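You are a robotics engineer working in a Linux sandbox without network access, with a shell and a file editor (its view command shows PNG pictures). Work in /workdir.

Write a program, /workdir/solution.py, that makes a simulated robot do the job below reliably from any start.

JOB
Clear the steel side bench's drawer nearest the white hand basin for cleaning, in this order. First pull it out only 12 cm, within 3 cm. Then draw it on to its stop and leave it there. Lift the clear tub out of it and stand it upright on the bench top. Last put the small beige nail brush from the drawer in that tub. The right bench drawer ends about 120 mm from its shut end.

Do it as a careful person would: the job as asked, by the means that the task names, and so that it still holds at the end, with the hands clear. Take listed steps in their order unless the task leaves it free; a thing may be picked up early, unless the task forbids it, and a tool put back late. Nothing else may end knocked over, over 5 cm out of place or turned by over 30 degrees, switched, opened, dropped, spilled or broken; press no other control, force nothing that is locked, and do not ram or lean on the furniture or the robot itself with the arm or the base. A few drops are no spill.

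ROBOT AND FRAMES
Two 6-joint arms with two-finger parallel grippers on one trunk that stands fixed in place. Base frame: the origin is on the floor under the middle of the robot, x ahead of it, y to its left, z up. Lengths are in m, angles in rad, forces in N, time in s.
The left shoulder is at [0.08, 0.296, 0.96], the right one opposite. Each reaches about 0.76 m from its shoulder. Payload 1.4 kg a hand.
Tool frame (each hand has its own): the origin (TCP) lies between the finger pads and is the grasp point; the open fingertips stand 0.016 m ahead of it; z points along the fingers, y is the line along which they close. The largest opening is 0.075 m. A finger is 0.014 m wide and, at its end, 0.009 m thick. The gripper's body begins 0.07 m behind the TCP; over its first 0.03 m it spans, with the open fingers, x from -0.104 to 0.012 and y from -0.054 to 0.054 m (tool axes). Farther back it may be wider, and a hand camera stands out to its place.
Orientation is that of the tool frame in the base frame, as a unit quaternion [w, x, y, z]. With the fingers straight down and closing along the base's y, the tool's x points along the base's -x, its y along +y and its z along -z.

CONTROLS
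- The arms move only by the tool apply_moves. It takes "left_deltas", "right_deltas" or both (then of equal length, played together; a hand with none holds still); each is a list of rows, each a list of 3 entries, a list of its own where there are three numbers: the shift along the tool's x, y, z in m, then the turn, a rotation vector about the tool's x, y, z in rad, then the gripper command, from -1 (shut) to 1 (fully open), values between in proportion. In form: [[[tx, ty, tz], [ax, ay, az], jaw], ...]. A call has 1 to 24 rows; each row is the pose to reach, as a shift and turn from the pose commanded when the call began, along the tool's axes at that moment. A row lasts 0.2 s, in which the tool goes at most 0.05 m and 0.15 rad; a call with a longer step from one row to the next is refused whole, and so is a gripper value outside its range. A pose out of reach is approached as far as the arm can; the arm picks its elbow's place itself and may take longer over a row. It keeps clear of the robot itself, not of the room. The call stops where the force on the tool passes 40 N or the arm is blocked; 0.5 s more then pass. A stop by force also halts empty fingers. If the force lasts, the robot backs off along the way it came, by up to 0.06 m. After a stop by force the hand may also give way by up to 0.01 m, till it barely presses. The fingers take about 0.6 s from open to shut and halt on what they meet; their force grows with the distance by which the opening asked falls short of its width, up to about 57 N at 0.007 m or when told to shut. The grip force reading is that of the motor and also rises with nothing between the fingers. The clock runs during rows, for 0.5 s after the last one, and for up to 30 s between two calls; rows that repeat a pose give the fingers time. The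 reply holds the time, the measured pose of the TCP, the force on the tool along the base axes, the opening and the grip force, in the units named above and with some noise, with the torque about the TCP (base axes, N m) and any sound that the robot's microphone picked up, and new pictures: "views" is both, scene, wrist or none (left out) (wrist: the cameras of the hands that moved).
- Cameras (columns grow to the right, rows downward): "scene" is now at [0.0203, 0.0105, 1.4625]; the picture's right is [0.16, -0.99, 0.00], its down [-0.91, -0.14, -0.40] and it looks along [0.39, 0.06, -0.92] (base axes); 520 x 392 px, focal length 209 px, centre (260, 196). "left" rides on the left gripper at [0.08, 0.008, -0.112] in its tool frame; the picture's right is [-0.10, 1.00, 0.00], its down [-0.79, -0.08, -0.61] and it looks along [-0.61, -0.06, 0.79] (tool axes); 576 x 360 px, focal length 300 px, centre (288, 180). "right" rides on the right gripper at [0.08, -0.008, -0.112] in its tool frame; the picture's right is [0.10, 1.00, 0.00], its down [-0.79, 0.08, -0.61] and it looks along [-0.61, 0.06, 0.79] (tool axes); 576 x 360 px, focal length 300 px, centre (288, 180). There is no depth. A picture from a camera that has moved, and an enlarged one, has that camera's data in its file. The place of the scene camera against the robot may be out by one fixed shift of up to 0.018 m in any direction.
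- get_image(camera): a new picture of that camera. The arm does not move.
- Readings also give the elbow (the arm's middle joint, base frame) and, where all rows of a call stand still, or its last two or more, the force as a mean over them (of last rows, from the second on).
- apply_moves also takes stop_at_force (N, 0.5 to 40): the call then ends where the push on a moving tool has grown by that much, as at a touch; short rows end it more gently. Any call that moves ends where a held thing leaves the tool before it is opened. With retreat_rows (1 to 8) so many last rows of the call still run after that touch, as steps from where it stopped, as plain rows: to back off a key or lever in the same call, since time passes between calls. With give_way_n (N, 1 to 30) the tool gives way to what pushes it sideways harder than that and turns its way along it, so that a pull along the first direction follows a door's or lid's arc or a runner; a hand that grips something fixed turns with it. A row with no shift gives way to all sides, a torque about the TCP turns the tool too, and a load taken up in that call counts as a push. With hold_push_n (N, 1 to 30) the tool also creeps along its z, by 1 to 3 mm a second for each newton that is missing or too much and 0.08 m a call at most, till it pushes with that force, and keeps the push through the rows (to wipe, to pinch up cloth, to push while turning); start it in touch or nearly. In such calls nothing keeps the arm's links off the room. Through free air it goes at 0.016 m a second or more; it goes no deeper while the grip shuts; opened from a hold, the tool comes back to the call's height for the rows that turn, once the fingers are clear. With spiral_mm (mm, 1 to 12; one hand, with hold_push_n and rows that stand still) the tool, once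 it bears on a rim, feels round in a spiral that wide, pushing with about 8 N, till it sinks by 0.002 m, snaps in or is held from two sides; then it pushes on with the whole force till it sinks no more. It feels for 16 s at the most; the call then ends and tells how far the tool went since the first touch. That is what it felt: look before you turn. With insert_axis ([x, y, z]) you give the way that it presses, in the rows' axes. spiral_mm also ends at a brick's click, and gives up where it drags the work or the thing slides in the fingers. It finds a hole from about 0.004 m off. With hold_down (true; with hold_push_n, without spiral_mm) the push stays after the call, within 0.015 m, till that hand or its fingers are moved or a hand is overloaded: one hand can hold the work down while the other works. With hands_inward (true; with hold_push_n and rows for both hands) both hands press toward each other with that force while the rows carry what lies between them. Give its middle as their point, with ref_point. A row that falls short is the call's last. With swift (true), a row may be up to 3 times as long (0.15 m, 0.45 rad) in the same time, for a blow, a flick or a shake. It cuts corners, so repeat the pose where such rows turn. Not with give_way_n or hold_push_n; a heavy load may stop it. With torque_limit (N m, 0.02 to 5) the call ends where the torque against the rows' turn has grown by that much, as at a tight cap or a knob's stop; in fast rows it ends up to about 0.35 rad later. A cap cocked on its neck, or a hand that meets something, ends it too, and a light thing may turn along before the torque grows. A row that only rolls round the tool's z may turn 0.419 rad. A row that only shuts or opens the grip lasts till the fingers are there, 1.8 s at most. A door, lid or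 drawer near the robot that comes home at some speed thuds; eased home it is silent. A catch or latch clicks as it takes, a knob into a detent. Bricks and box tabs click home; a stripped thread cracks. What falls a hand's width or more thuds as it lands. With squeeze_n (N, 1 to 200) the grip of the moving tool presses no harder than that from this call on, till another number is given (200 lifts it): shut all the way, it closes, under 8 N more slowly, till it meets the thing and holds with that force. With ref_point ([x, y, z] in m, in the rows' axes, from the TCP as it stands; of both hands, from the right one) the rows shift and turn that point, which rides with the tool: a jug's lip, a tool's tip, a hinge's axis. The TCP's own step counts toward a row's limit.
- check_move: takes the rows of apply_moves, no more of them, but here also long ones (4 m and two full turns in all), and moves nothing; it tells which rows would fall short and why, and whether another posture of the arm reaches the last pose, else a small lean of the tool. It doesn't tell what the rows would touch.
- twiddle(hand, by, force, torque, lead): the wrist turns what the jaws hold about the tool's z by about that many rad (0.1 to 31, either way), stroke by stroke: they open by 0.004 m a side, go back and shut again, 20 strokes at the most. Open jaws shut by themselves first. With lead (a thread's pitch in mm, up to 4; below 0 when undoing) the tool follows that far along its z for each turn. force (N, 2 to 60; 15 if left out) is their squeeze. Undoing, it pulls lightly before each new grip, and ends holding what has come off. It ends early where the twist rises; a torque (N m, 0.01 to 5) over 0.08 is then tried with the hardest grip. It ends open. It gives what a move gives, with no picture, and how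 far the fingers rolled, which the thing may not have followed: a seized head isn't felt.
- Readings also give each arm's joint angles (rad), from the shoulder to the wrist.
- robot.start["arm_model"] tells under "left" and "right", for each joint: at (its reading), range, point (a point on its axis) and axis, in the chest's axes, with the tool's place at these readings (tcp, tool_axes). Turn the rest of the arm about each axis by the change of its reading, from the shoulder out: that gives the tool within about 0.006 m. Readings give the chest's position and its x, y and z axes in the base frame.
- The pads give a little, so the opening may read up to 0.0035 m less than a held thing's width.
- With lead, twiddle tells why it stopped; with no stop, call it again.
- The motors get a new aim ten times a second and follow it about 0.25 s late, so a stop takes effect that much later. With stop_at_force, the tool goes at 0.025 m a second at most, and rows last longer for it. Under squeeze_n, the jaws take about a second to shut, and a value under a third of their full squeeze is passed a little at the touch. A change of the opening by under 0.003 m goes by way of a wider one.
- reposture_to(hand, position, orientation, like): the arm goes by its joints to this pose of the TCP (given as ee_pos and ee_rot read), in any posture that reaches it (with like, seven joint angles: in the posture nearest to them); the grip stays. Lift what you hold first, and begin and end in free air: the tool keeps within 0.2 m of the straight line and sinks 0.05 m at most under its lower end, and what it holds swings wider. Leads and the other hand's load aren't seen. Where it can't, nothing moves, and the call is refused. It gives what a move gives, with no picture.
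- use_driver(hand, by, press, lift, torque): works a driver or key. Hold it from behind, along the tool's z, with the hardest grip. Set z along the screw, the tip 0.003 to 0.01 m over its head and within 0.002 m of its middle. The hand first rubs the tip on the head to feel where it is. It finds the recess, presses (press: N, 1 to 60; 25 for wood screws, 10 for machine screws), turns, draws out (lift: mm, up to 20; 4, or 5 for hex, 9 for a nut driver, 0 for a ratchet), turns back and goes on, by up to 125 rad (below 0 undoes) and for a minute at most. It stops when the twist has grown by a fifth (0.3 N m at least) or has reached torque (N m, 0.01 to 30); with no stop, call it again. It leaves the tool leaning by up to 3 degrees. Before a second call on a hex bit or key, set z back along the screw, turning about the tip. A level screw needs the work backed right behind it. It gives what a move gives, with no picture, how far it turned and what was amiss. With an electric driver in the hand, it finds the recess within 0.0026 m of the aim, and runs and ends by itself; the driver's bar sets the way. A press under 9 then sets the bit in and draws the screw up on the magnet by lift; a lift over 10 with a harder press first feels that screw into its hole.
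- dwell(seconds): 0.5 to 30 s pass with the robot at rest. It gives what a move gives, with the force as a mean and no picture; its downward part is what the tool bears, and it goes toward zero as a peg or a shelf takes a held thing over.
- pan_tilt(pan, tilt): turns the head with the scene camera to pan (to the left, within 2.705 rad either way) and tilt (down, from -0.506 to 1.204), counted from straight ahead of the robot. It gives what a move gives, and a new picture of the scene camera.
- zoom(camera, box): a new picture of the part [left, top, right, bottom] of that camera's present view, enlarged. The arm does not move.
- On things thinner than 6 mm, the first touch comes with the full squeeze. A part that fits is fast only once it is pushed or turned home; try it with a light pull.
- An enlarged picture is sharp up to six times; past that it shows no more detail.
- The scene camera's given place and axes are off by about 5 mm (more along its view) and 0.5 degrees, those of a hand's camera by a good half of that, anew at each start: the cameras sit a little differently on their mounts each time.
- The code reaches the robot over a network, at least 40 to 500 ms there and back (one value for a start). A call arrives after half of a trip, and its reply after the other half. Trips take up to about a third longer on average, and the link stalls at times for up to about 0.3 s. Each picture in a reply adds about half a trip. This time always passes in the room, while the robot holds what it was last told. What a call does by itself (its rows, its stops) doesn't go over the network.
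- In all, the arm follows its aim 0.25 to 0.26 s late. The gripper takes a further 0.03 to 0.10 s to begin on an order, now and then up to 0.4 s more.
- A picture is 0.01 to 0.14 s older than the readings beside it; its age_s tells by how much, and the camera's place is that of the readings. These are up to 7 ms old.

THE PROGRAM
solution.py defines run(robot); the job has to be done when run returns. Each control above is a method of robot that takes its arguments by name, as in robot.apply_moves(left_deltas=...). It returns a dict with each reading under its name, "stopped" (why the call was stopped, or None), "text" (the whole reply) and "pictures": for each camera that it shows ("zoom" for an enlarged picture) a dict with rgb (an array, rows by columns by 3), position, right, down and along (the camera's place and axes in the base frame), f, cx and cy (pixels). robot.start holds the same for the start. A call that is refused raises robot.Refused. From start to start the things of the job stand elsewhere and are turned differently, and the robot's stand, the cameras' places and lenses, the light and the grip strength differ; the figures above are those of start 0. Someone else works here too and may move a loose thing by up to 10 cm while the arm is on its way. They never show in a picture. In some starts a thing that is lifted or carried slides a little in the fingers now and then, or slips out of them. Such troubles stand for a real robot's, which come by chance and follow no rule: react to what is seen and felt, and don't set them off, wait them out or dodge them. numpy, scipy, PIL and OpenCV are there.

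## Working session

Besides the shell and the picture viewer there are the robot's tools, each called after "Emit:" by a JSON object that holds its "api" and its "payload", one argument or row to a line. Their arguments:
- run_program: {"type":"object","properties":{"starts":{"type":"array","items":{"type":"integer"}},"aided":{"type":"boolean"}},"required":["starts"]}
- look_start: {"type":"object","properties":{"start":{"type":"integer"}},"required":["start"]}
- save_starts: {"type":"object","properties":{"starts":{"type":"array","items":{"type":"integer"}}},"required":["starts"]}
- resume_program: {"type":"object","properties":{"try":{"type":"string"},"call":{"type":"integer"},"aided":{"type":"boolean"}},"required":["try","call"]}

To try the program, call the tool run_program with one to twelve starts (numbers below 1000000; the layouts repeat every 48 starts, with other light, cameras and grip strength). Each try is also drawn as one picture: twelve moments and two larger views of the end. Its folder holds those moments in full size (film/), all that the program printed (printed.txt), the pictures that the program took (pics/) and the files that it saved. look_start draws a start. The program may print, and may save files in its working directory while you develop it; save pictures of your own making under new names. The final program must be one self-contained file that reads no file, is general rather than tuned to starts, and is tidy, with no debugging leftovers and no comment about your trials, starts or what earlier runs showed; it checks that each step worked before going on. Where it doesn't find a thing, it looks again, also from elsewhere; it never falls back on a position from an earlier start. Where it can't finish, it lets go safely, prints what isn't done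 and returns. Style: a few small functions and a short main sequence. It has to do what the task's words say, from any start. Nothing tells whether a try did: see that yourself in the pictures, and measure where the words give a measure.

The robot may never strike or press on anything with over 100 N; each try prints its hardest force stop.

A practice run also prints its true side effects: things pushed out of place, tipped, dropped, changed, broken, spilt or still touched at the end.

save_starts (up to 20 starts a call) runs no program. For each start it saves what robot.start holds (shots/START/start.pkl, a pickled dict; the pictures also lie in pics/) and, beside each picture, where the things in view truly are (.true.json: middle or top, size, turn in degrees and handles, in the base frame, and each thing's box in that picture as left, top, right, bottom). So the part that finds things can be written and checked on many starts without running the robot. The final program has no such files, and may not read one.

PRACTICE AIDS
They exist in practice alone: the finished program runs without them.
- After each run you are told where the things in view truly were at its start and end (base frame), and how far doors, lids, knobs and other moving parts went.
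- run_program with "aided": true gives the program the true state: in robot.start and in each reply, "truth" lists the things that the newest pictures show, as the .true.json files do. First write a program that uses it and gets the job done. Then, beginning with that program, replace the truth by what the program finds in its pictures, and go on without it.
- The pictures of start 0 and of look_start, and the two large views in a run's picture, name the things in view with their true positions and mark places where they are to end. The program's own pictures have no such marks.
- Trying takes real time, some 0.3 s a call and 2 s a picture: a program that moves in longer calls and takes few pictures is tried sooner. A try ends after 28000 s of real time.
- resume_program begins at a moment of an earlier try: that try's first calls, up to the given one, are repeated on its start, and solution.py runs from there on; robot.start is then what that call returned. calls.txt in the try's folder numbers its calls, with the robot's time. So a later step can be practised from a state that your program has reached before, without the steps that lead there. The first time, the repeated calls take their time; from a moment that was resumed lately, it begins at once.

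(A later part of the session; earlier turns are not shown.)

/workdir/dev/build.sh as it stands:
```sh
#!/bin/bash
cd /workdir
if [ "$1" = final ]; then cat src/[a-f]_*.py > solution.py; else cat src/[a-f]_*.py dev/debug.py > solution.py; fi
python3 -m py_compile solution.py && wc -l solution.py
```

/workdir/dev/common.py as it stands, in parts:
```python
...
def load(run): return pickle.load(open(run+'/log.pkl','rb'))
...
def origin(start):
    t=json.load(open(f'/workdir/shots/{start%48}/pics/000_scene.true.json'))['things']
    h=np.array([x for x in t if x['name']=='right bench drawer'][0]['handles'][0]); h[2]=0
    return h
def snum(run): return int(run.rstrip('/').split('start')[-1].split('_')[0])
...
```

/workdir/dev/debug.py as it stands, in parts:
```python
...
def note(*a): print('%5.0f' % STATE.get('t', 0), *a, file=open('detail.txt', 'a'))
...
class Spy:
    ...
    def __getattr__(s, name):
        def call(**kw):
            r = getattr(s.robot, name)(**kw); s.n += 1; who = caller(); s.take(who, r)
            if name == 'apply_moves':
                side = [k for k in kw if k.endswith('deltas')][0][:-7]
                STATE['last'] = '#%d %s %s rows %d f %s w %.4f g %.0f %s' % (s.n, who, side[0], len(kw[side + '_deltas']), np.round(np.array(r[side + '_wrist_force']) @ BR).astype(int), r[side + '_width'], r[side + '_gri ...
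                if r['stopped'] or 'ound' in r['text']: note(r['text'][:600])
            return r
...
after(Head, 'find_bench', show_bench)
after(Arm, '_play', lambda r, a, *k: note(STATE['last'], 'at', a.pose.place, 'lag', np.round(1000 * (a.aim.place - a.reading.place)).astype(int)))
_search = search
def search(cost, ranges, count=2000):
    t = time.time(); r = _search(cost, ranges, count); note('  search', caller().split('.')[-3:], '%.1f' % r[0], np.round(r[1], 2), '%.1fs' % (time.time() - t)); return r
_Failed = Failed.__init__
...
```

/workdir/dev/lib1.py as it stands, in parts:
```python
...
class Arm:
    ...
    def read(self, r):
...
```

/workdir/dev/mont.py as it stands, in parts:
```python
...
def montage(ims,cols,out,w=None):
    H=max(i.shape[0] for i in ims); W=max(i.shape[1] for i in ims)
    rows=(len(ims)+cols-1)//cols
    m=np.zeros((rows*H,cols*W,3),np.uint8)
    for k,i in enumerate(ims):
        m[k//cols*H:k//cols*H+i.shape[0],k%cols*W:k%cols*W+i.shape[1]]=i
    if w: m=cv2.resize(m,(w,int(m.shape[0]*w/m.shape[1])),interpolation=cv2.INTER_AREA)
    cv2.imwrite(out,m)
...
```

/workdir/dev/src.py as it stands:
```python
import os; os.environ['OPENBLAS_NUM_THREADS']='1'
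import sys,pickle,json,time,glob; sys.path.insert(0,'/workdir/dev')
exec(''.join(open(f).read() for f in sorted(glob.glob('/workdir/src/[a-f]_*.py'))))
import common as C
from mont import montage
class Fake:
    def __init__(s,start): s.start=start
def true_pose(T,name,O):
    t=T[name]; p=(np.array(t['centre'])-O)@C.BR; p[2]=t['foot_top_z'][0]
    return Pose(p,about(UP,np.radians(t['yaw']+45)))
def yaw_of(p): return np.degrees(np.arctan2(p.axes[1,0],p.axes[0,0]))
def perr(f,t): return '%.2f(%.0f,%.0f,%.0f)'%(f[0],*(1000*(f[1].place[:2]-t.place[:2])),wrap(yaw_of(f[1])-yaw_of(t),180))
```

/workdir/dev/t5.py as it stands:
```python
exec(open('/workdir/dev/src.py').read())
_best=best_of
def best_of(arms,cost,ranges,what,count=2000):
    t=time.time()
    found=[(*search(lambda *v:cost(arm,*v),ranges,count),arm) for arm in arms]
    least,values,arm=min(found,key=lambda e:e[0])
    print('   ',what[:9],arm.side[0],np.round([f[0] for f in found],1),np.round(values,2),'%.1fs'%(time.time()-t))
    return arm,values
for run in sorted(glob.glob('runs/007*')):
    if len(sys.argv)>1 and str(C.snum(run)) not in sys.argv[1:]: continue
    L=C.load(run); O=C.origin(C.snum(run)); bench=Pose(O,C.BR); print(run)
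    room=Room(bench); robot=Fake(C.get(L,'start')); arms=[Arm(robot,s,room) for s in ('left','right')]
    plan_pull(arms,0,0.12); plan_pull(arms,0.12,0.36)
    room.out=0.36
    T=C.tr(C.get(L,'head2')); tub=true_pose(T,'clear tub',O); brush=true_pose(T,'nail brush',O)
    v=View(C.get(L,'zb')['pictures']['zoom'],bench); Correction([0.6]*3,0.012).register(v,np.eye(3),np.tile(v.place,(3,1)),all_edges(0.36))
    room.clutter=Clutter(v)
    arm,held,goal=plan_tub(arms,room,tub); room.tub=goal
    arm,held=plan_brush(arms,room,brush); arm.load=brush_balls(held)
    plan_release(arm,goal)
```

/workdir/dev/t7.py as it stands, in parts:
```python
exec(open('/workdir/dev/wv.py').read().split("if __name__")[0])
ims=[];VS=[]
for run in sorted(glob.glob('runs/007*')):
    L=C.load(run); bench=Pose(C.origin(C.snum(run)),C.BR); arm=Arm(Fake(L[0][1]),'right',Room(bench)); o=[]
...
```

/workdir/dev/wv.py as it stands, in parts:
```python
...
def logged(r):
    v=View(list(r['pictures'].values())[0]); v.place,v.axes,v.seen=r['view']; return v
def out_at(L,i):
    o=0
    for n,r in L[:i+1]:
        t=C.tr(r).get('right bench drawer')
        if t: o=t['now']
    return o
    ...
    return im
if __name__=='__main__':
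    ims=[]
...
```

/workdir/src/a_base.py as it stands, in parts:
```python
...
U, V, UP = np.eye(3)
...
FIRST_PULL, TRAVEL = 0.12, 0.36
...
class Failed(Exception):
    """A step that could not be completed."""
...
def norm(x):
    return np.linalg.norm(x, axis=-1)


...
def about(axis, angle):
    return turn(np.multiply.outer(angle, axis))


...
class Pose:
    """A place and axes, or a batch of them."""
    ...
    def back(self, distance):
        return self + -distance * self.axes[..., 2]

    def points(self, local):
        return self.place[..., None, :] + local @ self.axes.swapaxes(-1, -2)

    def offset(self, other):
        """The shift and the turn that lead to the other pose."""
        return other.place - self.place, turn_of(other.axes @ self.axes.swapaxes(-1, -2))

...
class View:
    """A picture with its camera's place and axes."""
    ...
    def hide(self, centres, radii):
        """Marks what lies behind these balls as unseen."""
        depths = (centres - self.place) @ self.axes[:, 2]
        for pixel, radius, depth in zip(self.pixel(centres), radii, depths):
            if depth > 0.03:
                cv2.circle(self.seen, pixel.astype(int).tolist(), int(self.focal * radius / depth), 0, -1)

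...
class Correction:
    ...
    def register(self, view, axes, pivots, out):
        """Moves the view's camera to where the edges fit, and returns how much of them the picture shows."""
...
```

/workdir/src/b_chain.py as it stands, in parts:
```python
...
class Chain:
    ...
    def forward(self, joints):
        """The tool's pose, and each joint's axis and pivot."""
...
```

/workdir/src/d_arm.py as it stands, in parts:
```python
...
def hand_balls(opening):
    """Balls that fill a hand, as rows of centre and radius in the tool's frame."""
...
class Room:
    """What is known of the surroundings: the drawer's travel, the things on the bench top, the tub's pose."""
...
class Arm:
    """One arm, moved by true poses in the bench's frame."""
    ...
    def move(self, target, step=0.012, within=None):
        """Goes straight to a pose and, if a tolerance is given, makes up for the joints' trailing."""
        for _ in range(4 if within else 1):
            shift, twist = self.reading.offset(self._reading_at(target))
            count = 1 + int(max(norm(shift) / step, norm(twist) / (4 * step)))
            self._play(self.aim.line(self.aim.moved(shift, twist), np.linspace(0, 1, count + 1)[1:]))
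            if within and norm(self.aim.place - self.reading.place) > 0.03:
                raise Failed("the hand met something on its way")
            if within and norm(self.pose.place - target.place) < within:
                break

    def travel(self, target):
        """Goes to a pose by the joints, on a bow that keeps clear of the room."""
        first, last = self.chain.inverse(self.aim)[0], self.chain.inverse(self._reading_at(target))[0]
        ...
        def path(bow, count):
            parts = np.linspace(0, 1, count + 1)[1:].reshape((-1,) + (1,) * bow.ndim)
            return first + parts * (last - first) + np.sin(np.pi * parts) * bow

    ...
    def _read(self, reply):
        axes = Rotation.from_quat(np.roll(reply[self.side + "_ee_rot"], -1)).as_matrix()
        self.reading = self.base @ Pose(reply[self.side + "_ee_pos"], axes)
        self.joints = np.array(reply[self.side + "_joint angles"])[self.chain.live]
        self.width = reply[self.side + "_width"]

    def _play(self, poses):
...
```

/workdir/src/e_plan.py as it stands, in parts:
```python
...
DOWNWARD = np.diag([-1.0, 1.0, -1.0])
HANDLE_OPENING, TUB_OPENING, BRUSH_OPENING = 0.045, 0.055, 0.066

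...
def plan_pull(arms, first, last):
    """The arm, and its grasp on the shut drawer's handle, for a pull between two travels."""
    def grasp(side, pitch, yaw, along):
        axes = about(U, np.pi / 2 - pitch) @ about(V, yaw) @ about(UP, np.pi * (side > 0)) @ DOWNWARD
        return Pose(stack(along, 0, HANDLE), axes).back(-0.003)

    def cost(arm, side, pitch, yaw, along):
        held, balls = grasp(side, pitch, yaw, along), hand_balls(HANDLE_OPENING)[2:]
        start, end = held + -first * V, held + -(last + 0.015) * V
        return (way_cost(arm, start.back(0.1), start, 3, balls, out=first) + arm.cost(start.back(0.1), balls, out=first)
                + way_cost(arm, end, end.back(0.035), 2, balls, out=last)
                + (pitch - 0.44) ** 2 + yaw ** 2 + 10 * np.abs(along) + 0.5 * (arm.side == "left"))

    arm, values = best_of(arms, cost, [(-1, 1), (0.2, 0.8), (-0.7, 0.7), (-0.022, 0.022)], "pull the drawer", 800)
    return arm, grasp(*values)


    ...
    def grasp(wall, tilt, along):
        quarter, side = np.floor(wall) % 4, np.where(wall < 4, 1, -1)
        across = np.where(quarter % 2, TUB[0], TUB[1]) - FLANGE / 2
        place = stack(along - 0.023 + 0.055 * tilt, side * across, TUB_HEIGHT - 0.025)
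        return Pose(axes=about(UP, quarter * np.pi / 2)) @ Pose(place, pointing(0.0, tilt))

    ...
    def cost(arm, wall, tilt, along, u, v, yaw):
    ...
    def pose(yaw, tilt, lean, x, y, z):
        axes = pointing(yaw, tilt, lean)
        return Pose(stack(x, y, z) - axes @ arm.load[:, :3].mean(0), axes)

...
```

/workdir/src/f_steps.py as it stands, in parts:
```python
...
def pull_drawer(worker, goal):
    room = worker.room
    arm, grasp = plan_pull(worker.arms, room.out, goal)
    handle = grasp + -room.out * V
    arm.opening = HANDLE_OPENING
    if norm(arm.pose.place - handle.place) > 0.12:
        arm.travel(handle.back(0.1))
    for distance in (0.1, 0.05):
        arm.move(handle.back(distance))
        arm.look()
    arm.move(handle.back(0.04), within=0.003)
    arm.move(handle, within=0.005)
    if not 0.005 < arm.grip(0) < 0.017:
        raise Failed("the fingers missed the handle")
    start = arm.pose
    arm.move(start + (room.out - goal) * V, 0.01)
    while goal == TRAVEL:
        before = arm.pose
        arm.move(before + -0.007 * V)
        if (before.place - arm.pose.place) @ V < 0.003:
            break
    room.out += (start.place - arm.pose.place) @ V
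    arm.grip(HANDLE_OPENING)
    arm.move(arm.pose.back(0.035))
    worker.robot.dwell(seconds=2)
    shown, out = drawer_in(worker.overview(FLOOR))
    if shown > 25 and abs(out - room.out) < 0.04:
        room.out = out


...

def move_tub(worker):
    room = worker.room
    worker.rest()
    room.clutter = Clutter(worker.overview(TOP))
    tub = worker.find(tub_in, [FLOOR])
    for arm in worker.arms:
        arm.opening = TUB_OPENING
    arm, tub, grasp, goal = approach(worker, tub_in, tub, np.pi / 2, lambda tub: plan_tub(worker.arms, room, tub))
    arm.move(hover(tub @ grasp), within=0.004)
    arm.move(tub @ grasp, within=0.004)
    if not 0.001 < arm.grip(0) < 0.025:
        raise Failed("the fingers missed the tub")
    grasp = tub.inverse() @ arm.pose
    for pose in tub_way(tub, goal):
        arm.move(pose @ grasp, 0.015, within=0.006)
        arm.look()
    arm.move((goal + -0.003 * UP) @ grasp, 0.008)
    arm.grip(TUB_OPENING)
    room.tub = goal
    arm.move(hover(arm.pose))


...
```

```bash
cd /workdir; cut -c1-220 runs/011_start14/detail.txt | tail -n +7; python3 dev/wv.py 2 1 011_start14:7,9
```

```text
   16   search ['pull_drawer', 'travel'] 0.1 [-0.    0.05  0.1   0.04  0.02  0.02] 0.5s
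   21 #5 pull_drawer.travel r rows 17 f [-1 -5  4] w 0.0453 g 0  at [ 0.002 -0.09   0.788] lag [-2  0 -5]
   22 #6 pull_drawer.move r rows 1 f [ 0 -2  3] w 0.0453 g 0  at [ 0.    -0.092  0.781] lag [-3  2 -2]
   22   reg 123 [ 0.2  0.6  0.8  3.5  2.  -4.8] [-13.   2.   1.]
   24 #8 pull_drawer.move r rows 5 f [-3 -6  4] w 0.0453 g 0  at [ 0.    -0.041  0.768] lag [-3  0 -6]
   24   reg 103 [ 0.2  0.3  0.8  3.9  1.9 -4.8] [-10.   5.   1.]
   26 #10 pull_drawer.move r rows 1 f [-2 -5  3] w 0.0453 g 0  at [-0.001 -0.035  0.76 ] lag [-1  1 -5]
   27 #11 pull_drawer.move r rows 4 f [ -4 -20   8] w 0.0451 g 0  at [ 0.    -0.004  0.75 ] lag [-2  8 -8]
   28 #12 pull_drawer.move r rows 1 f [ -3 -28  11] w 0.0451 g 0  at [-0.001 -0.003  0.75 ] lag [ -1  15 -11]
   29 t: 29.2
left_ee_pos: [0.3453, 0.4533, 1.0862]
left_ee_rot: [0.484, -0.213, 0.84, 0.119]
left_wrist_force: [0.6, -0.4, 0.1]
left_wrist_torque: [-0.01, -0.03, 0.01]
left_width: 0.0749
left_gripper_force: 0.2
left_joint angles: [-0.496, -0.506, 0.0, 2.101, 0.503, 1.566, 0.003]
left_elbow: [-0.0343, 0.2497, 1.1913]
right_ee_pos: [0.609, 0.0252, 0.7763]
right_ee_rot: [0.179, 0.29, 0.742, 0.578]
right_wrist_force: [-0.4, -1.5, -0.6]
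right_wrist_torque: [0.11, -0.2, 0.02]
right_width: 0.0453
right_gripper_force: 0.0
right_joint angles: [0.342, 1.304, 0.0, 1.351, -0.766, 1.037, 1.478]
right_elbow: [0.
   29 FAILED the right arm was stopped (stopped in row 2 (right hand): the force on the tool passed its limit at 40 N (the readings are from after the stop); the commanded pose is now the measured one)
```

View /workdir/view/a.png

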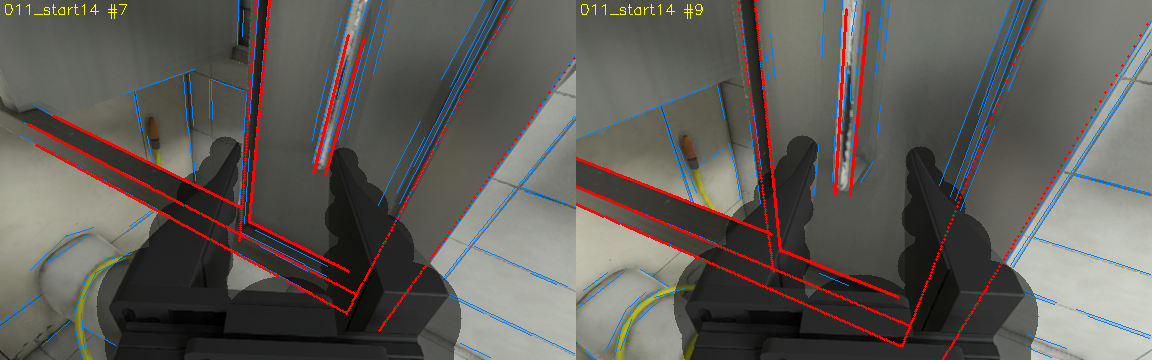

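```bash
cd /workdir; cat > dev/t8.py <<'E'
exec(open('/workdir/dev/wv.py').read().split("if __name__")[0])
ims=[]
for run in sorted(glob.glob('runs/007*')):
    L=C.load(run); bench=Pose(C.origin(C.snum(run)),C.BR); arm=Arm(Fake(L[0][1]),'right',Room(bench)); o=[]
    for n in ('pre','pre2','shut'):
        r=C.get(L,n); arm._read(r); v=View(r['pictures']['right'],bench); b=hand_balls(arm.width)[:-2]; v.hide(arm.reading.points(b[:,:3]),1.3*b[:,3])
        if n!='shut': arm.correction.register(v,*arm.chain.forward(arm.joints)[1:],0)
    d=[l for l in open(run+'/detail.txt') if l.startswith('go')] if os.path.exists(run+'/detail.txt') else []
    print(run[9:],'shut at',np.round(1000*arm.pose.place),np.round(np.array(r['right_wrist_force'])@C.BR),C.tr(r).get('right bench drawer',{}).get('now'),d[2][d[2].index('err'):].strip() if d else '')
    if C.snum(run) in (14,3,26,4):
        im=cv2.resize((255*(v.rgb[60:300,170:410,::-1]/255.)**0.6).astype(np.uint8),None,fx=1.7,fy=1.7,interpolation=cv2.INTER_CUBIC); cv2.putText(im,run[9:],(3,14),0,0.5,(0,255,255),1); ims.append(im)
montage(ims,4,'view/a.png')
E
python3 dev/t8.py
```

```text
start14 shut at [-12.  -2. 744.] [0. 0. 1.] 0.0001 err [-0.3 -1.5  6.9] [ 0.2 -0.7  0.2] f [-5.8 -3.2  3.6] w 0.0532 None
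start19 shut at [-14.  -9. 752.] [-6. -8.  4.] -0.0 err [ 1.1 -1.1  7.9] [-0.1 -1.3  0.3] f [-6.7 -1.4  2.7] w 0.0527 None
start2 shut at [-16. -10. 750.] [-3. -7.  4.] -0.0 err [ 1.4 -1.4  7.6] [ 0.2 -0.7  0. ] f [-5.6 -3.7  2.8] w 0.0532 None
start20 shut at [  2.  -9. 751.] [-1. -4.  3.] 0.0004 err [ 1.8 -2.4  6.1] [ 0.2 -0.7  0.1] f [-15.5  -5.4   7.5] w 0.053 None
start21 shut at [ -6.  -8. 749.] [ -9. -14.   6.] 0.0022 err [15.1 -0.9 41.3] [ 1.1 -6.2  0.2] f [-14.2  -1.8   7.5] w 0.0529 None
start26 shut at [  6.  -1. 750.] [ -1. -10.   4.] 0.0029 err [14.1  5.  47.2] [ 3.4 -5.9  0.4] f [-11.1  -7.1   7.7] w 0.0532 None
start3 shut at [-15. -20. 755.] [-1. -3.  2.] -0.0 err [ 1.7 -0.7  6.9] [ 0.4 -0.7  0.5] f [-6.2 -3.   3.1] w 0.053 None
start36 shut at [ -7. -11. 754.] [ 0. -3.  2.] -0.0 err [ 2.8 -1.2  9.5] [ 0.6 -0.6  0. ] f [0.  0.2 1.5] w 0.053 None
start4 shut at [-12. -12. 755.] [-1. -4.  3.] 0.0 err [ 0.7 -0.7  7.9] [ 0.2 -1.   0.1] f [-9.5 -2.7  5.1] w 0.0532 None
start42 shut at [ -1.   1. 745.] [ -2. -10.   4.] 0.0023 err [ 9.2  3.6 34.3] [ 2.3 -4.   0.2] f [-13.5  -7.9   7.3] w 0.0533 None
start44 shut at [-35. -11. 752.] [-3. -7.  4.] -0.0 err [ 1.5 -0.9  8.2] [-0.  -0.8  0.1] f [-7.9 -2.2  3.5] w 0.053 None
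start5 shut at [ -7.  -5. 750.] [-2. -5.  3.] 0.0001 err [ 1.3 -2.4  7.7] [-0.  -1.2  0.2] f [-7.  -1.7  3.3] w 0.0532 None
```

View /workdir/view/a.png

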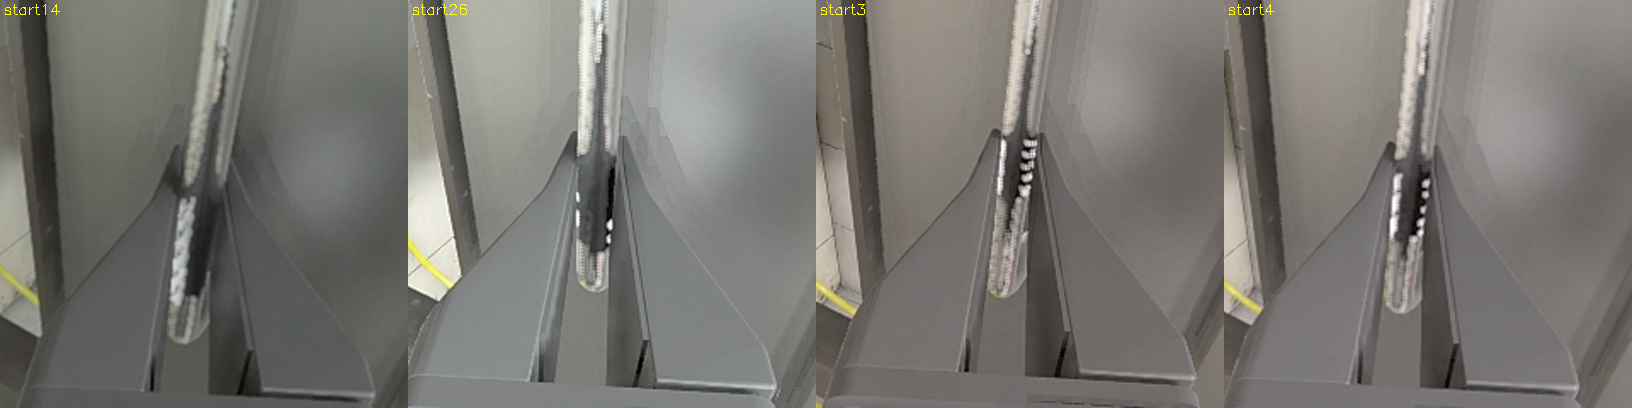

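```bash
cd /workdir; cat > dev/t9.py <<'E'
exec(open('/workdir/dev/wv.py').read().split("if __name__")[0])
from scipy.optimize import least_squares
# rig bundle: per start one rigid error (6) shared by pre, pre2, shut, p12-less; edges' offsets free
D=[]
for k,run in enumerate(sorted(glob.glob('runs/007*'))):
    L=C.load(run); bench=Pose(C.origin(C.snum(run)),C.BR); arm=Arm(Fake(L[0][1]),'right',Room(bench)); o=[]
    for n in ('pre','pre2','shut'):
        r=C.get(L,n); arm._read(r); v=View(r['pictures']['right'],bench); b=hand_balls(arm.width)[:-2]; v.hide(arm.reading.points(b[:,:3]),1.3*b[:,3])
        p0=v.place.copy(); c=arm.correction; c.spread=c.spread+np.diag([0]*6+[0.01**2]*3)
        m=c.register(v,*arm.chain.forward(arm.joints)[1:],0); o.append(np.r_[m,1000*(v.place-p0)])
    print(run[9:],np.round(o).astype(int).tolist()); D.append(o)
print(np.mean(D,0))
E
python3 dev/t9.py
```

```text
start14 [[121, -15, -6, -19], [115, -15, -3, -21], [118, -14, 1, -22]]
start19 [[123, -18, -4, 0], [108, -19, -3, -1], [108, -19, -1, -4]]
start2 [[127, -19, -9, -8], [103, -20, -7, -10], [112, -18, -3, -11]]
start20 [[124, -1, -7, 4], [127, -1, -6, 2], [122, -1, -6, 1]]
start21 [[117, -14, -6, 2], [121, -11, -4, 1], [121, -12, -9, 1]]
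start26 [[115, -1, 0, -2], [109, -1, 2, -3], [113, 1, -3, -1]]
start3 [[126, -16, -18, 1], [112, -18, -18, 0], [112, -15, -15, -2]]
start36 [[113, -10, -7, 2], [114, -11, -6, 1], [107, -12, -5, -2]]
start4 [[123, -15, -13, 1], [115, -13, -10, -2], [119, -13, -9, -3]]
start42 [[126, -3, 1, -7], [118, -3, 3, -9], [106, -1, -1, -8]]
start44 [[121, -14, -4, 4], [109, -19, -3, 3], [90, -17, -2, 3]]
start5 [[119, -10, -5, -5], [112, -10, -2, -6], [108, -9, -1, -8]]
[[121.08  -11.353  -6.593  -2.277]
 [113.627 -11.845  -4.853  -3.654]
 [111.319 -10.644  -4.428  -4.65 ]]
```

```bash
cd /workdir; python3 - <<'E'
f=open('src/f_steps.py').read()
f=f.replace("    arm.move(handle, within=0.005)\n","    arm.move(handle)\n")
open('src/f_steps.py','w').write(f)
e=open('src/e_plan.py').read()
e=e.replace("axes).back(-0.003)","axes).back(0.006)").replace("HANDLE_OPENING, TUB_OPENING, BRUSH_OPENING = 0.045","HANDLE_OPENING, TUB_OPENING, BRUSH_OPENING = 0.04")
open('src/e_plan.py','w').write(e)
d=open('src/d_arm.py').read()
d=d.replace('''            if within and norm(self.aim.place - self.reading.place) > 0.03:
                raise Failed("the hand met something on its way")
            if within and norm(self.pose.place - target.place) < within:
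                break
''','''            if within and norm(self.pose.place - target.place) < within:
                break
            if within and norm(self.aim.place - self.reading.place) > 0.02:
                raise Failed("the hand met something on its way")
''')
open('src/d_arm.py','w').write(d)
g=open('dev/debug.py').read()
g=g.replace("""if r['stopped'] or 'ound' in r['text']: note(r['text'][:600])""","""for l in r['text'].split('\\n'):
                    if not l.startswith(('t:', 'left_', 'right_', 'chest', 'head', 'truth')): note('TEXT', l[:200])""")
open('dev/debug.py','w').write(g)
E
dev/build.sh
```

```text
1050 solution.py
```

Emit:
{"api": "run_program", "payload": {
  "starts": [14],
  "aided": true
}}

```text
start 14: the program ran to its end; ended at 118 s after 52 calls; force stops 0; side effects: spare gastro tub is still touched; spare gastro tub was dragged, not carried; picture: runs/012_start14/film.png
truly, at the start (base frame, m): right bench drawer middle [0.752, 0.178, 0.714], slid to 0.0 (shut 0.0, open 0.36); steel pan middle [0.461, 0.457, 0.91], turned -45.0 degrees; middle bench drawer middle [0.465, 0.465, 0.714], slid to 0.0 (shut 0.0, open 0.36)
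truly, at the end (base frame, m): right bench drawer middle [0.497, -0.077, 0.714], slid to 0.36 (shut 0.0, open 0.36); clear tub middle [0.479, -0.144, 0.734], turned -143.0 degrees; side bench top [0.509, 0.58, 0.86], turned -135.0 degrees; nail brush middle [0.362, -0.033, 0.698], turned -144.0 degrees
truly, parts that move: right bench drawer slides from 0 (shut) to 360 (open) mm: 0 at the start, 0 to 360 on the way, 360 at the end; middle bench drawer slides from 0 (shut) to 360 (open) mm: 0 at the start, 0 to 0 on the way, 0 at the end
failed at 117: the hand met something on its way
Not done: the hand met something on its way
```

```bash
cd /workdir; sed -i "s/note('  search', caller().split('.')\[-3:\],/note('  search', caller().split('.')[-2:][0][:12],/" dev/debug.py; cut -c1-200 runs/012_start14/detail.txt | grep -v TEXT | tail -n +12 | sed 's/pull_drawer/P/; s/move_tub/T/; s/  */ /g'; grep TEXT runs/012_start14/detail.txt | cut -c7- | sort | uniq -c | head -5; python3 dev/wv.py 2 1 012_start14
```

```text
 26 reg 117 [-0.5 0.7 0. 4.9 1.3 -5.1] [26. 9. 1.]
 27 #11 P.move r rows 2 f [ 0 -4 0] w 0.0403 g 0 at [ 0. -0.04 0.769] lag [-1 0 -5]
 28 #12 P.move r rows 1 f [ 1 -2 1] w 0.0403 g 0 at [-0. -0.041 0.765] lag [-1 0 -4]
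 30 #13 P.move r rows 4 f [ 0 -6 5] w 0.0403 g 0 at [-0. -0.006 0.751] lag [-1 0 -6]
 32 #14 P.grip r rows 5 f [ 0 -4 3] w 0.0097 g 54 at [-0. -0.007 0.75 ] lag [-1 1 -4]
 35 #15 P.move r rows 13 f [ 0 6 -2] w 0.0097 g 54 at [ 0. -0.121 0.75 ] lag [-1 -5 -4]
 37 #16 P.grip r rows 5 f [-1 1 -2] w 0.0396 g 0 at [-0.001 -0.124 0.747] lag [ 0 -2 -2]
 38 #17 P.move r rows 3 f [-1 3 -2] w 0.0396 g 0 at [-0.002 -0.16 0.752] lag [1 2 8]
 41 reg 162 [-0. 0.1 -0.1] [0. 0. 0.]
 41 drawer [50.597 0.114] 0.1135
 41 search ['P', 'plan_pull', 'best_of'] 26.4 [-1. 0.8 -0.7 0.02] 0.3s
 41 search ['P', 'plan_pull', 'best_of'] 0.0 [-0.42 0.55 0.14 -0. ] 0.3s
 57 #22 P.move r rows 17 f [1 0 2] w 0.0396 g 0 at [ 0.016 -0.199 0.813] lag [-1 -3 -3]
 57 reg 88 [ 0.2 0.8 0.4 3.5 1.8 -4.9] [-4. 9. -3.]
 60 #24 P.move r rows 5 f [-3 -3 3] w 0.0396 g 0 at [ 0.007 -0.163 0.777] lag [ 0 -1 -4]
 60 reg 113 [ 0.2 0. 0.6 4.5 1.9 -4.8] [-4. 10. -0.]
 61 #26 P.move r rows 2 f [-2 -3 3] w 0.0396 g 0 at [ 0.007 -0.155 0.771] lag [-1 1 -4]
 63 #27 P.move r rows 4 f [-3 -5 5] w 0.0396 g 0 at [ 0. -0.119 0.75 ] lag [ 0 1 -4]
 65 #28 P.grip r rows 5 f [-2 -3 3] w 0.0096 g 54 at [ 0.001 -0.118 0.75 ] lag [-1 0 -4]
 71 #30 P.move r rows 1 f [ 0 4 -1] w 0.0096 g 54 at [ 0.001 -0.359 0.749] lag [ 0 -5 -3]
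 72 #31 P.move r rows 1 f [0 4 0] w 0.0096 g 54 at [ 0.001 -0.365 0.749] lag [ 0 -5 -3]
 73 #32 P.move r rows 1 f [-2 11 0] w 0.0096 g 54 at [ 0.001 -0.37 0.749] lag [-1 -8 -3]
 74 #33 P.move r rows 1 f [-3 18 0] w 0.0096 g 55 at [ 0.002 -0.372 0.748] lag [ -1 -14 -3]
 76 #34 P.grip r rows 5 f [ 0 1 -1] w 0.0395 g 0 at [-0. -0.384 0.746] lag [0 0 0]
 78 #35 P.move r rows 3 f [ 1 1 -4] w 0.0395 g 0 at [ 0.001 -0.416 0.76 ] lag [3 1 4]
 80 reg 200 [-0. 0. -0.2] [-2. -3. 7.]
 80 drawer [44.349 0.366] 0.36
 80 search ['rest', 'rest', 'travel'] 0.3 [-0.14 -0.07 -0.12 -0.01 0.06 0.01] 0.5s
 86 #38 T.rest.rest.travel r rows 21 f [ 2 0 -1] w 0.0395 g 0 at [ 0.159 -0.528 1.082] lag [ 1 -1 3]
 86 reg 154 [-0. -0.1 -0.2] [-3. -3. 5.]
 86 reg 197 [-0.1 -0.1 -0.2] [-5. -2. 6.]
 86 find clear tub head 0.681 0.62 [ 0.038 -0.202 0.681] 81 err [-4. -5. 0.] 1 tilt 0
 86 search ['approach', 'plan_tub', 'best_of'] 1.0 [ 3.02 0.91 -0.02 -0.09 0.11 1.71] 4.1s
 86 search ['approach', 'plan_tub', 'best_of'] 16.2 [ 7.44 1.09 -0.02 -0.12 0.1 1.33] 4.7s
 86 search ['T', 'approach', 'travel'] 0.2 [ 0.17 -0.11 -0.09 -0.05 0.01 -0.02] 0.4s
 103 #41 T.approach.travel l rows 24 f [-2 -1 2] w 0.0548 g 0 at [-0.012 -0.111 0.85 ] lag [ 3 -2 -5]
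 104 #42 T.approach.move l rows 1 f [-8 -2 1] w 0.0548 g 0 at [-0.009 -0.113 0.844] lag [ 2 -2 -4]
 104 reg 84 [-0.3 0.7 -0.1 0.8 0.9 -2.6] [12. 11. -3.]
 104 find clear tub hand 0.681 0.21 [ 0.002 -0.168 0.681] 0 err [-40. 29. 0.] -80 tilt 0
 104 reg 166 [-0.1 -0.1 -0.3] [-5. -2. 7.]
 104 find clear tub head 0.681 0.54 [ 0.038 -0.202 0.681] 81 err [-4. -5. 0.] 1 tilt 0
 108 #45 T.move l rows 2 f [ 6 2 -2] w 0.0548 g 0 at [-0.01 -0.112 0.834] lag [ 3 -2 8]
 108 #46 T.move l rows 1 f [ 4 1 -2] w 0.0548 g 0 at [-0.008 -0.113 0.846] lag [ 1 -2 7]
 111 #47 T.move l rows 10 f [-11 -1 3] w 0.0548 g 0 at [ 0.054 -0.124 0.77 ] lag [ 0 -1 -7]
 112 #48 T.move l rows 2 f [-7 -1 0] w 0.0548 g 0 at [ 0.053 -0.123 0.755] lag [ 0 0 -6]
 114 #49 T.grip l rows 5 f [0 1 2] w 0.0172 g 54 at [ 0.056 -0.124 0.757] lag [-3 1 -8]
 115 #50 T.move l rows 1 f [ 7 2 -4] w 0.0172 g 54 at [ 0.055 -0.123 0.758] lag [-3 0 4]
 116 #51 T.move l rows 1 f [11 2 -6] w 0.0167 g 54 at [ 0.049 -0.123 0.762] lag [ 4 0 14]
 117 #52 T.move l rows 1 f [ 1 0 -3] w 0.0167 g 54 at [ 0.048 -0.123 0.762] lag [11 -1 23]
 117 FAILED the hand met something on its way
      1 TEXT left joints allow a turn about the tool's z of: [0.0, 0.0]
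      2 TEXT left joints allow a turn about the tool's z of: [1.745, -2.269]
      4 TEXT left joints allow a turn about the tool's z of: [1.92, -2.094]
      4 TEXT left joints allow a turn about the tool's z of: [1.92, -2.269]
      1 TEXT left joints allow a turn about the tool's z of: [2.094, -2.094]
012_start14 [(2, '__init__', 'z'), (8, 'pull_drawe', 'r'), (10, 'pull_drawe', 'r'), (19, 'pull_drawe', 'z'), (23, 'pull_drawe', 'r'), (25, 'pull_drawe', 'r'), (37, 'pull_drawe', 'z'), (39, 'move_tub', 'z'), (40, 'move_tub', 'z'), (43, 'move_tub', 'l'), (44, 'move_tub', 'z')]
```

```bash
cd /workdir; python3 - <<'E'
import pickle
L=pickle.load(open('runs/012_start14/log.pkl','rb'))
for i in (47,48,49,50,51,52):
    r=L[i][1]; print(i,r['left_ee_pos'],r['left_joint angles'],r['left_wrist_force'],r['left_wrist_torque'])
print([l for l in L[52][1]['text'].split('\n') if not l.startswith(('left_','right_','truth'))])
E
tail -3 runs/012_start14/calls.txt | cut -c1-400; python3 dev/wv.py 3 1 012_start14:8,10,43,44,39
```

```text
47 [0.5386, -0.1013, 0.7825] [0.639, 1.037, 0.0, 1.34, -0.164, 1.306, -0.154] [-8.0, 6.9, 3.4] [0.0, -0.01, -0.11]
48 [0.5388, -0.1007, 0.7677] [0.639, 1.077, 0.0, 1.312, -0.157, 1.311, -0.148] [-5.4, 4.3, 0.3] [-0.06, -0.05, -0.06]
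49 [0.5404, -0.1026, 0.7699] [0.637, 1.079, 0.0, 1.302, -0.155, 1.309, -0.133] [0.8, 0.5, 1.7] [0.01, 0.34, -0.18]
50 [0.5403, -0.1021, 0.7711] [0.637, 1.075, 0.0, 1.304, -0.152, 1.311, -0.129] [6.4, -4.1, -3.7] [-0.24, 0.02, 0.03]
51 [0.5357, -0.0972, 0.7743] [0.637, 1.051, 0.0, 1.316, -0.11, 1.316, -0.134] [9.2, -5.7, -6.5] [-0.1, -0.02, 0.06]
52 [0.5356, -0.0972, 0.7749] [0.637, 1.049, 0.0, 1.319, -0.112, 1.314, -0.14] [0.7, -0.2, -3.0] [-0.04, -0.1, 0.08]
['t: 117.4', "left joints allow a turn about the tool's z of: [1.92, -2.094]", 'chest position: [-0.0, -0.0002, 0.96]', 'chest axes: [[1.0, 0.0, 0.0], [0.0, 1.0, 0.0], [0.0, 0.0, 1.0]]', 'head pan, tilt: [0.012, 0.906]']
50 115.4 s apply_moves
51 116.5 s apply_moves
52 117.4 s apply_moves
```

View /workdir/view/a.png

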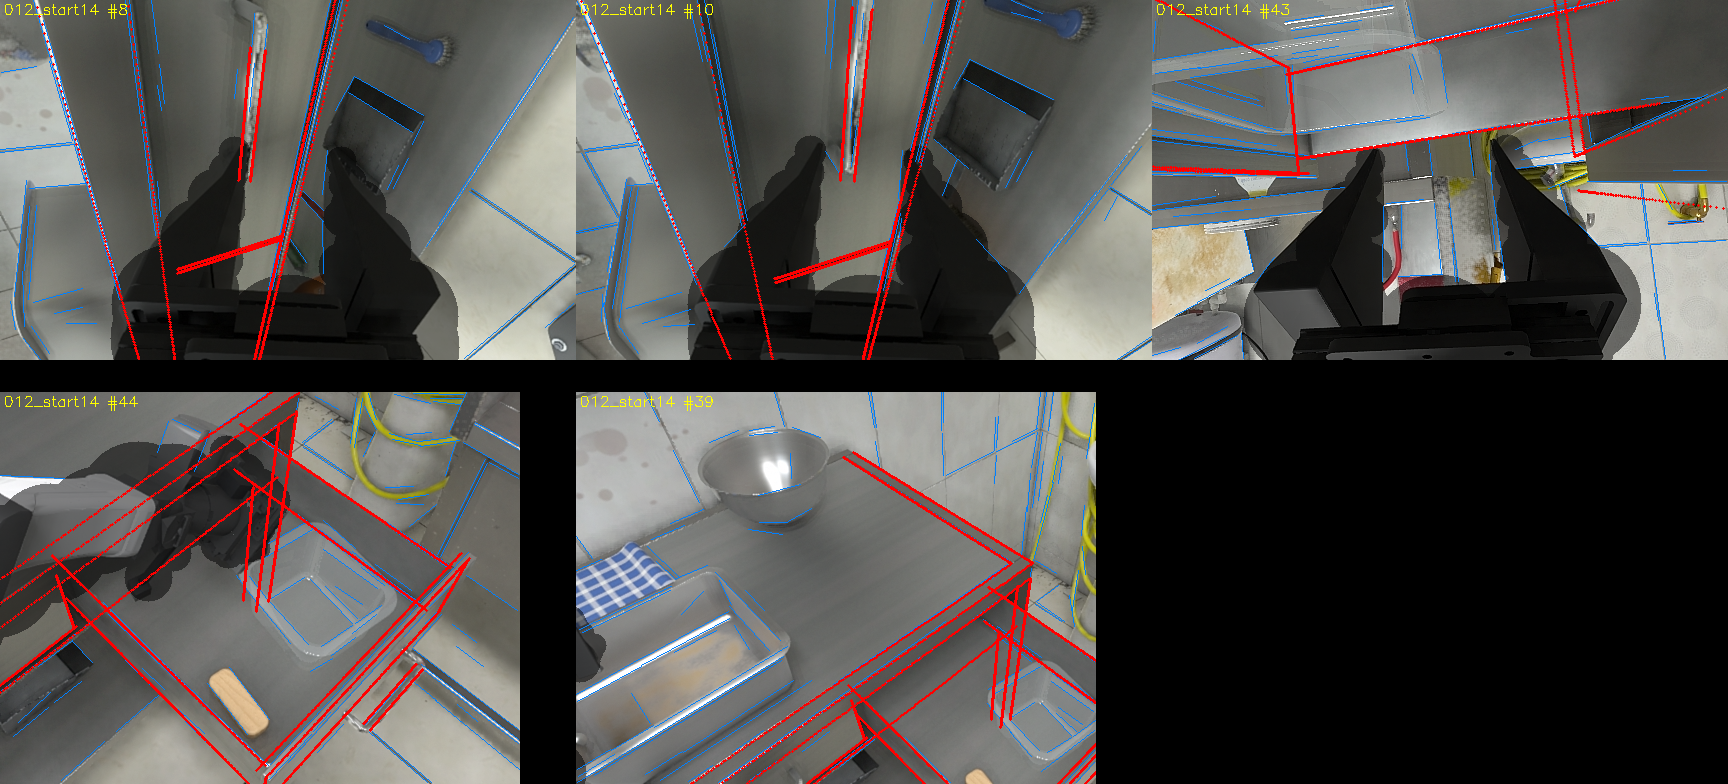

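```bash
cd /workdir; python3 - <<'E'
f=open('src/f_steps.py').read()
f=f.replace("    room.out += (start.place - arm.pose.place) @ V\n","    room.out = min(room.out + (start.place - arm.pose.place) @ V, TRAVEL)\n")
f=f.replace("        room.out = out\n","        room.out = min(out, TRAVEL)\n")
f=f.replace("(goal + -0.003 * UP)","(goal + -0.01 * UP)")
open('src/f_steps.py','w').write(f)
e=open('src/e_plan.py').read()
e=e.replace("""    def grasp(side, pitch, yaw, along):
        axes = about(U, np.pi / 2 - pitch) @ about(V, yaw) @ about(UP, np.pi * (side > 0)) @ DOWNWARD
""","""    def grasp(pitch, yaw, along):
        axes = about(U, np.pi / 2 - pitch) @ about(V, yaw) @ DOWNWARD
""").replace("def cost(arm, side, pitch, yaw, along):\n        held, balls = grasp(side, pitch, yaw, along)","def cost(arm, pitch, yaw, along):\n        held, balls = grasp(pitch, yaw, along)").replace("[(-1, 1), (0.2, 0.8), (-0.7, 0.7), (-0.022, 0.022)]","[(0.2, 0.8), (-0.7, 0.7), (-0.022, 0.022)]")
open('src/e_plan.py','w').write(e)
d=open('src/d_arm.py').read()
d=d.replace('''            if within and norm(self.aim.place - self.reading.place) > 0.02:
''','''            if within and (norm(self.aim.place - self.reading.place) > 0.045 or self.force > 20):
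''')
d=d.replace('''        self.width = reply[self.side + "_width"]
''','''        self.width, self.force = reply[self.side + "_width"], norm(reply[self.side + "_wrist_force"])
''')
open('src/d_arm.py','w').write(d)
g=open('dev/debug.py').read()
g=g.replace("('t:', 'left_', 'right_',","('t:', 'left', 'right',")
g=g.replace("""np.round(1000 * (a.aim.place - a.reading.place)).astype(int)))""","""np.round(1000 * (a.aim.place - a.reading.place)).astype(int), '%.0f' % np.degrees(norm(a.aim.offset(a.reading)[1]))))""")
open('dev/debug.py','w').write(g)
E
cat > dev/d.sh <<'E'
#!/bin/bash
# d.sh run [from-pattern]
sed -n "/${2:-.}/,\$p" /workdir/runs/$1/detail.txt | cut -c1-200 | sed 's/pull_drawer/P/; s/move_tub/T/; s/move_brush/B/; s/  */ /g; s/\[ /[/g; s/ rows / /; s/ g 0 / /'
E
chmod +x dev/d.sh; dev/build.sh; python3 dev/t5.py 44 26 19 | grep -v "take\|put\|move"
```

```text
1050 solution.py
runs/007_start19
    pull the  r [49.  0.] [ 0.42 -0.1  -0.  ] 0.7s
    pull the  r [104.2   0. ] [ 0.44 -0.   -0.  ] 0.7sTraceback (most recent call last):
  File "/workdir/dev/t5.py", line 16, in <module>
    v=View(C.get(L,'zb')['pictures']['zoom'],bench); Correction([0.6]*3,0.012).register(v,np.eye(3),np.tile(v.place,(3,1)),all_edges(0.36))
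                                                                                                                           ~~~~~~~~~^^^^^^
TypeError: all_edges() missing 1 required positional argument: 'out'
```

Emit:
{"api": "run_program", "payload": {
  "starts": [14],
  "aided": true
}}

```text
start 14: the program ran to its end; ended at 189 s after 94 calls; force stops 0; side effects: none; picture: runs/013_start14/film.png
truly, at the start (base frame, m): right bench drawer middle [0.752, 0.178, 0.714], slid to 0.0 (shut 0.0, open 0.36); steel pan middle [0.461, 0.457, 0.91], turned -45.0 degrees; middle bench drawer middle [0.465, 0.465, 0.714], slid to 0.0 (shut 0.0, open 0.36)
truly, at the end (base frame, m): right bench drawer middle [0.497, -0.077, 0.714], slid to 0.36 (shut 0.0, open 0.36); clear tub middle [0.636, 0.199, 0.91], turned -44.0 degrees; side bench top [0.509, 0.58, 0.86], turned -135.0 degrees; nail brush middle [0.66, 0.184, 0.881], turned -103.0 degrees; steel pan middle [0.461, 0.457, 0.91], turned -45.0 degrees; flour scoop middle [0.289, 0.626, 0.887], turned -43.0 degrees; middle bench drawer middle [0.465, 0.465, 0.714], slid to 0.0 (shut 0.0, open 0.36); tea towel middle [0.634, 0.719, 0.863]
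truly, parts that move: right bench drawer slides from 0 (shut) to 360 (open) mm: 0 at the start, 0 to 360 on the way, 360 at the end; middle bench drawer slides from 0 (shut) to 360 (open) mm: 0 at the start, 0 to 0 on the way, 0 at the end
```

```bash
cd /workdir; sed -i 's/all_edges(0.36))/0.36)/' dev/t5.py; dev/d.sh 013_start14 move_tub.grip
```

```text
 99 #46 T.grip l 5 f [-3 0 2] w 0.0170 g 54 at [0.053 -0.12 0.758] lag [0 0 -7] 1
 100 #47 T.move l 1 f [4 1 -4] w 0.0170 g 54 at [0.053 -0.118 0.76 ] lag [0 -1 6] 1
 101 #48 T.move l 1 f [3 1 -4] w 0.0168 g 54 at [0.047 -0.119 0.763] lag [5 -2 15] 2
 102 #49 T.move l 1 f [1 1 -3] w 0.0168 g 53 at [0.048 -0.12 0.765] lag [9 -1 23] 3
 103 #50 T.move l 1 f [6 1 -4] w 0.0167 g 54 at [0.048 -0.12 0.766] lag [14 -1 29] 4
 103 reg 78 [-0.1 -0.3 0.1 3.9 -1.3 -3.7] [2. 11. 8.]
 104 #52 T.move l 2 f [-11 -3 0] w 0.0167 g 54 at [0.049 -0.122 0.781] lag [18 2 20] 4
 105 #53 T.move l 1 f [-3 0 0] w 0.0167 g 54 at [0.057 -0.122 0.78 ] lag [14 4 12] 3
 106 #54 T.move l 1 f [-7 -1 3] w 0.0167 g 54 at [0.058 -0.12 0.779] lag [9 5 6] 2
 107 #55 T.move l 1 f [-3 -1 2] w 0.0167 g 54 at [0.057 -0.12 0.778] lag [5 6 0] 2
 107 reg 78 [0.3 0.6 -0.1 0.7 0.5 -2.5] [16. -8. -4.]
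 111 #57 T.move l 14 f [6 2 -3] w 0.0167 g 53 at [0.048 -0.113 0.93 ] lag [9 -1 37] 5
 112 #58 T.move l 3 f [6 1 -4] w 0.0167 g 54 at [0.053 -0.118 0.962] lag [9 -3 43] 6
 112 reg 51 [0.3 0.2 -0.2 1.5 0.8 -2.6] [12. 2. -8.]
 120 #61 T.move l 5 f [-5 -2 -5] w 0.0167 g 55 at [-0.169 0.117 0.991] lag [8 9 20] 6
 121 #62 T.move l 2 f [6 2 1] w 0.0167 g 54 at [-0.172 0.129 0.971] lag [10 8 16] 6
 121 reg 18 [0.3 0.2 -0.2 1.5 0.8 -2.6] [12. 2. -8.]
 124 #64 T.move l 6 f [1 -1 2] w 0.0167 g 54 at [-0.168 0.129 0.935] lag [8 7 8] 4
 126 #65 T.grip l 5 f [1 0 0] w 0.0548 at [-0.16 0.134 0.94 ] lag [0 3 3] 2
 128 #66 T.move l 10 f [-1 1 -3] w 0.0548 at [-0.162 0.074 1.019] lag [0 -2 10] 1
 128 search rest 0.1 [-0.03 -0.04 -0.08 -0.01 -0.05 0.05] 0.6s
 133 #67 B.rest.rest.travel l 15 f [4 3 5] w 0.0548 at [-0.485 0.115 1.086] lag [-1 0 0] 0
 133 reg 155 [-0.2 -0.4 -0.4] [-6. 6. -2.]
 133 find clear tub head 0.86 0.55 [-0.1 0.132 0.86 ] 0 err [-5. -9. 0.] -2 tilt 0
 133 reg 197 [-0.3 -0.4 -0.4] [-6. 7. -2.]
 133 find nail brush head 0.681 0.72 [-0.13 -0.218 0.681] 81 err [-3. 0. 0.] 0 tilt 0
 133 search plan_brush 0.8 [-0.67 -0.04 0.18 0.02] 0.6s
 133 search plan_brush 3.1 [-0.7 -0.05 0.18 0.02] 0.6s
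 133 search approach 0.2 [0.1 -0.07 -0.06 -0.14 0.06 0.04] 0.5s
 143 #70 B.approach.travel l 23 f [-3 1 0] w 0.0660 at [-0.113 -0.19 0.827] lag [1 -2 -2] 1
 144 #71 B.approach.move l 1 f [-8 0 0] w 0.0660 at [-0.111 -0.191 0.826] lag [0 -3 -3] 1
 144 reg 78 [0.2 -0.2 0. 0.2 0.3 -1.8] [-4. -5. 1.]
 144 find nail brush hand 0.681 0.47 [-0.13 -0.226 0.681] 81 err [-3. -8. 0.] 0 tilt 0
 144 reg 122 [-0.3 -0.4 -0.4] [-6. 8. -1.]
 144 find nail brush head 0.681 0.68 [-0.13 -0.22 0.681] 81 err [-3. -2. 0.] 0 tilt 0
 147 #74 B.move l 2 f [-13 -1 0] w 0.0660 at [-0.113 -0.198 0.827] lag [2 1 -5] 1
 148 #75 B.move l 1 f [-10 0 0] w 0.0660 at [-0.114 -0.196 0.824] lag [4 3 -4] 2
 151 #76 B.move l 10 f [-12 -2 4] w 0.0660 at [-0.122 -0.196 0.711] lag [0 4 -9] 1
 152 #77 B.move l 1 f [11 1 0] w 0.0659 at [-0.123 -0.195 0.709] lag [-4 4 -11] 2
 153 #78 B.move l 1 f [7 0 2] w 0.0659 at [-0.123 -0.196 0.709] lag [-7 4 -13] 2
 154 #79 B.move l 1 f [-1 -2 4] w 0.0660 at [-0.124 -0.196 0.708] lag [-9 4 -15] 3
 156 #80 B.grip l 5 f [-4 -1 3] w 0.0362 g 54 at [-0.127 -0.196 0.706] lag [-6 5 -13] 3
 158 #81 B.move l 10 f [-9 -1 -1] w 0.0362 g 54 at [-0.122 -0.192 0.808] lag [4 2 4] 0
 158 search plan_release 0.7 [1.67 0.74 -0.43 0.01 -0.01 0.05] 1.4s
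 158 search B 1.6 [-0.14 -0.69 0.66 -0.7 0.06 0.15] 0.7s
 168 #83 B.travel l 9 f [-5 -3 -3] w 0.0362 g 54 at [-0.107 0.132 1.016] lag [7 3 -2] 1
 169 #84 B.move l 1 f [-13 -7 -6] w 0.0362 g 54 at [-0.102 0.136 1.014] lag [8 3 -2] 1
 169 reg 24 [0.2 -0.2 0. 0.2 0.3 -1.8] [-4. -5. 1.]
 169 find clear tub hand 0.86 0.22 [-0.1 0.144 0.86 ] 0 err [-5. 3. 0.] -2 tilt 0
 169 reg 152 [-0.3 -0.4 -0.5] [-6. 7. -2.]
 169 find clear tub head 0.86 0.31 [-0.098 0.132 0.86 ] 0 err [-3. -9. 0.] -2 tilt 0
 173 #87 B.move l 1 f [-12 -7 -6] w 0.0362 g 54 at [-0.098 0.136 1.014] lag [7 2 -1] 1
 176 #88 B.move l 7 f [9 6 2] w 0.0362 g 54 at [-0.094 0.142 0.935] lag [2 -4 -2] 1
 176 #89 B.move l 1 f [9 7 2] w 0.0362 g 54 at [-0.099 0.136 0.935] lag [2 -5 -3] 2
 179 #90 B.grip l 5 f [1 1 1] w 0.0501 at [-0.099 0.138 0.935] lag [3 -6 -3] 2
 182 #91 B.move l 8 f [-12 -6 -5] w 0.0501 at [-0.105 0.132 1.028] lag [8 -1 -6] 1
 182 search rest 0.2 [-0.04 -0.02 0.05 0.01 0.01 -0.01] 0.6s
 186 #92 B.rest.rest.travel l 18 f [3 3 3] w 0.0501 at [-0.493 0.112 1.083] lag [7 3 3] 1
 186 reg 152 [-0.3 -0.5 -0.5] [-7. 7. -2.]
 186 find clear tub head 0.86 0.52 [-0.102 0.13 0.86 ] 0 err [-5. -9. 0.] -1 tilt 0
 186 reg 155 [-0.3 -0.6 -0.5] [-9. 7. -2.]
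 186 find nail brush head 0.86 0.58 [-0.07 0.144 0.86 ] 117 err [-1. -2. -4.] -5 tilt 0
```

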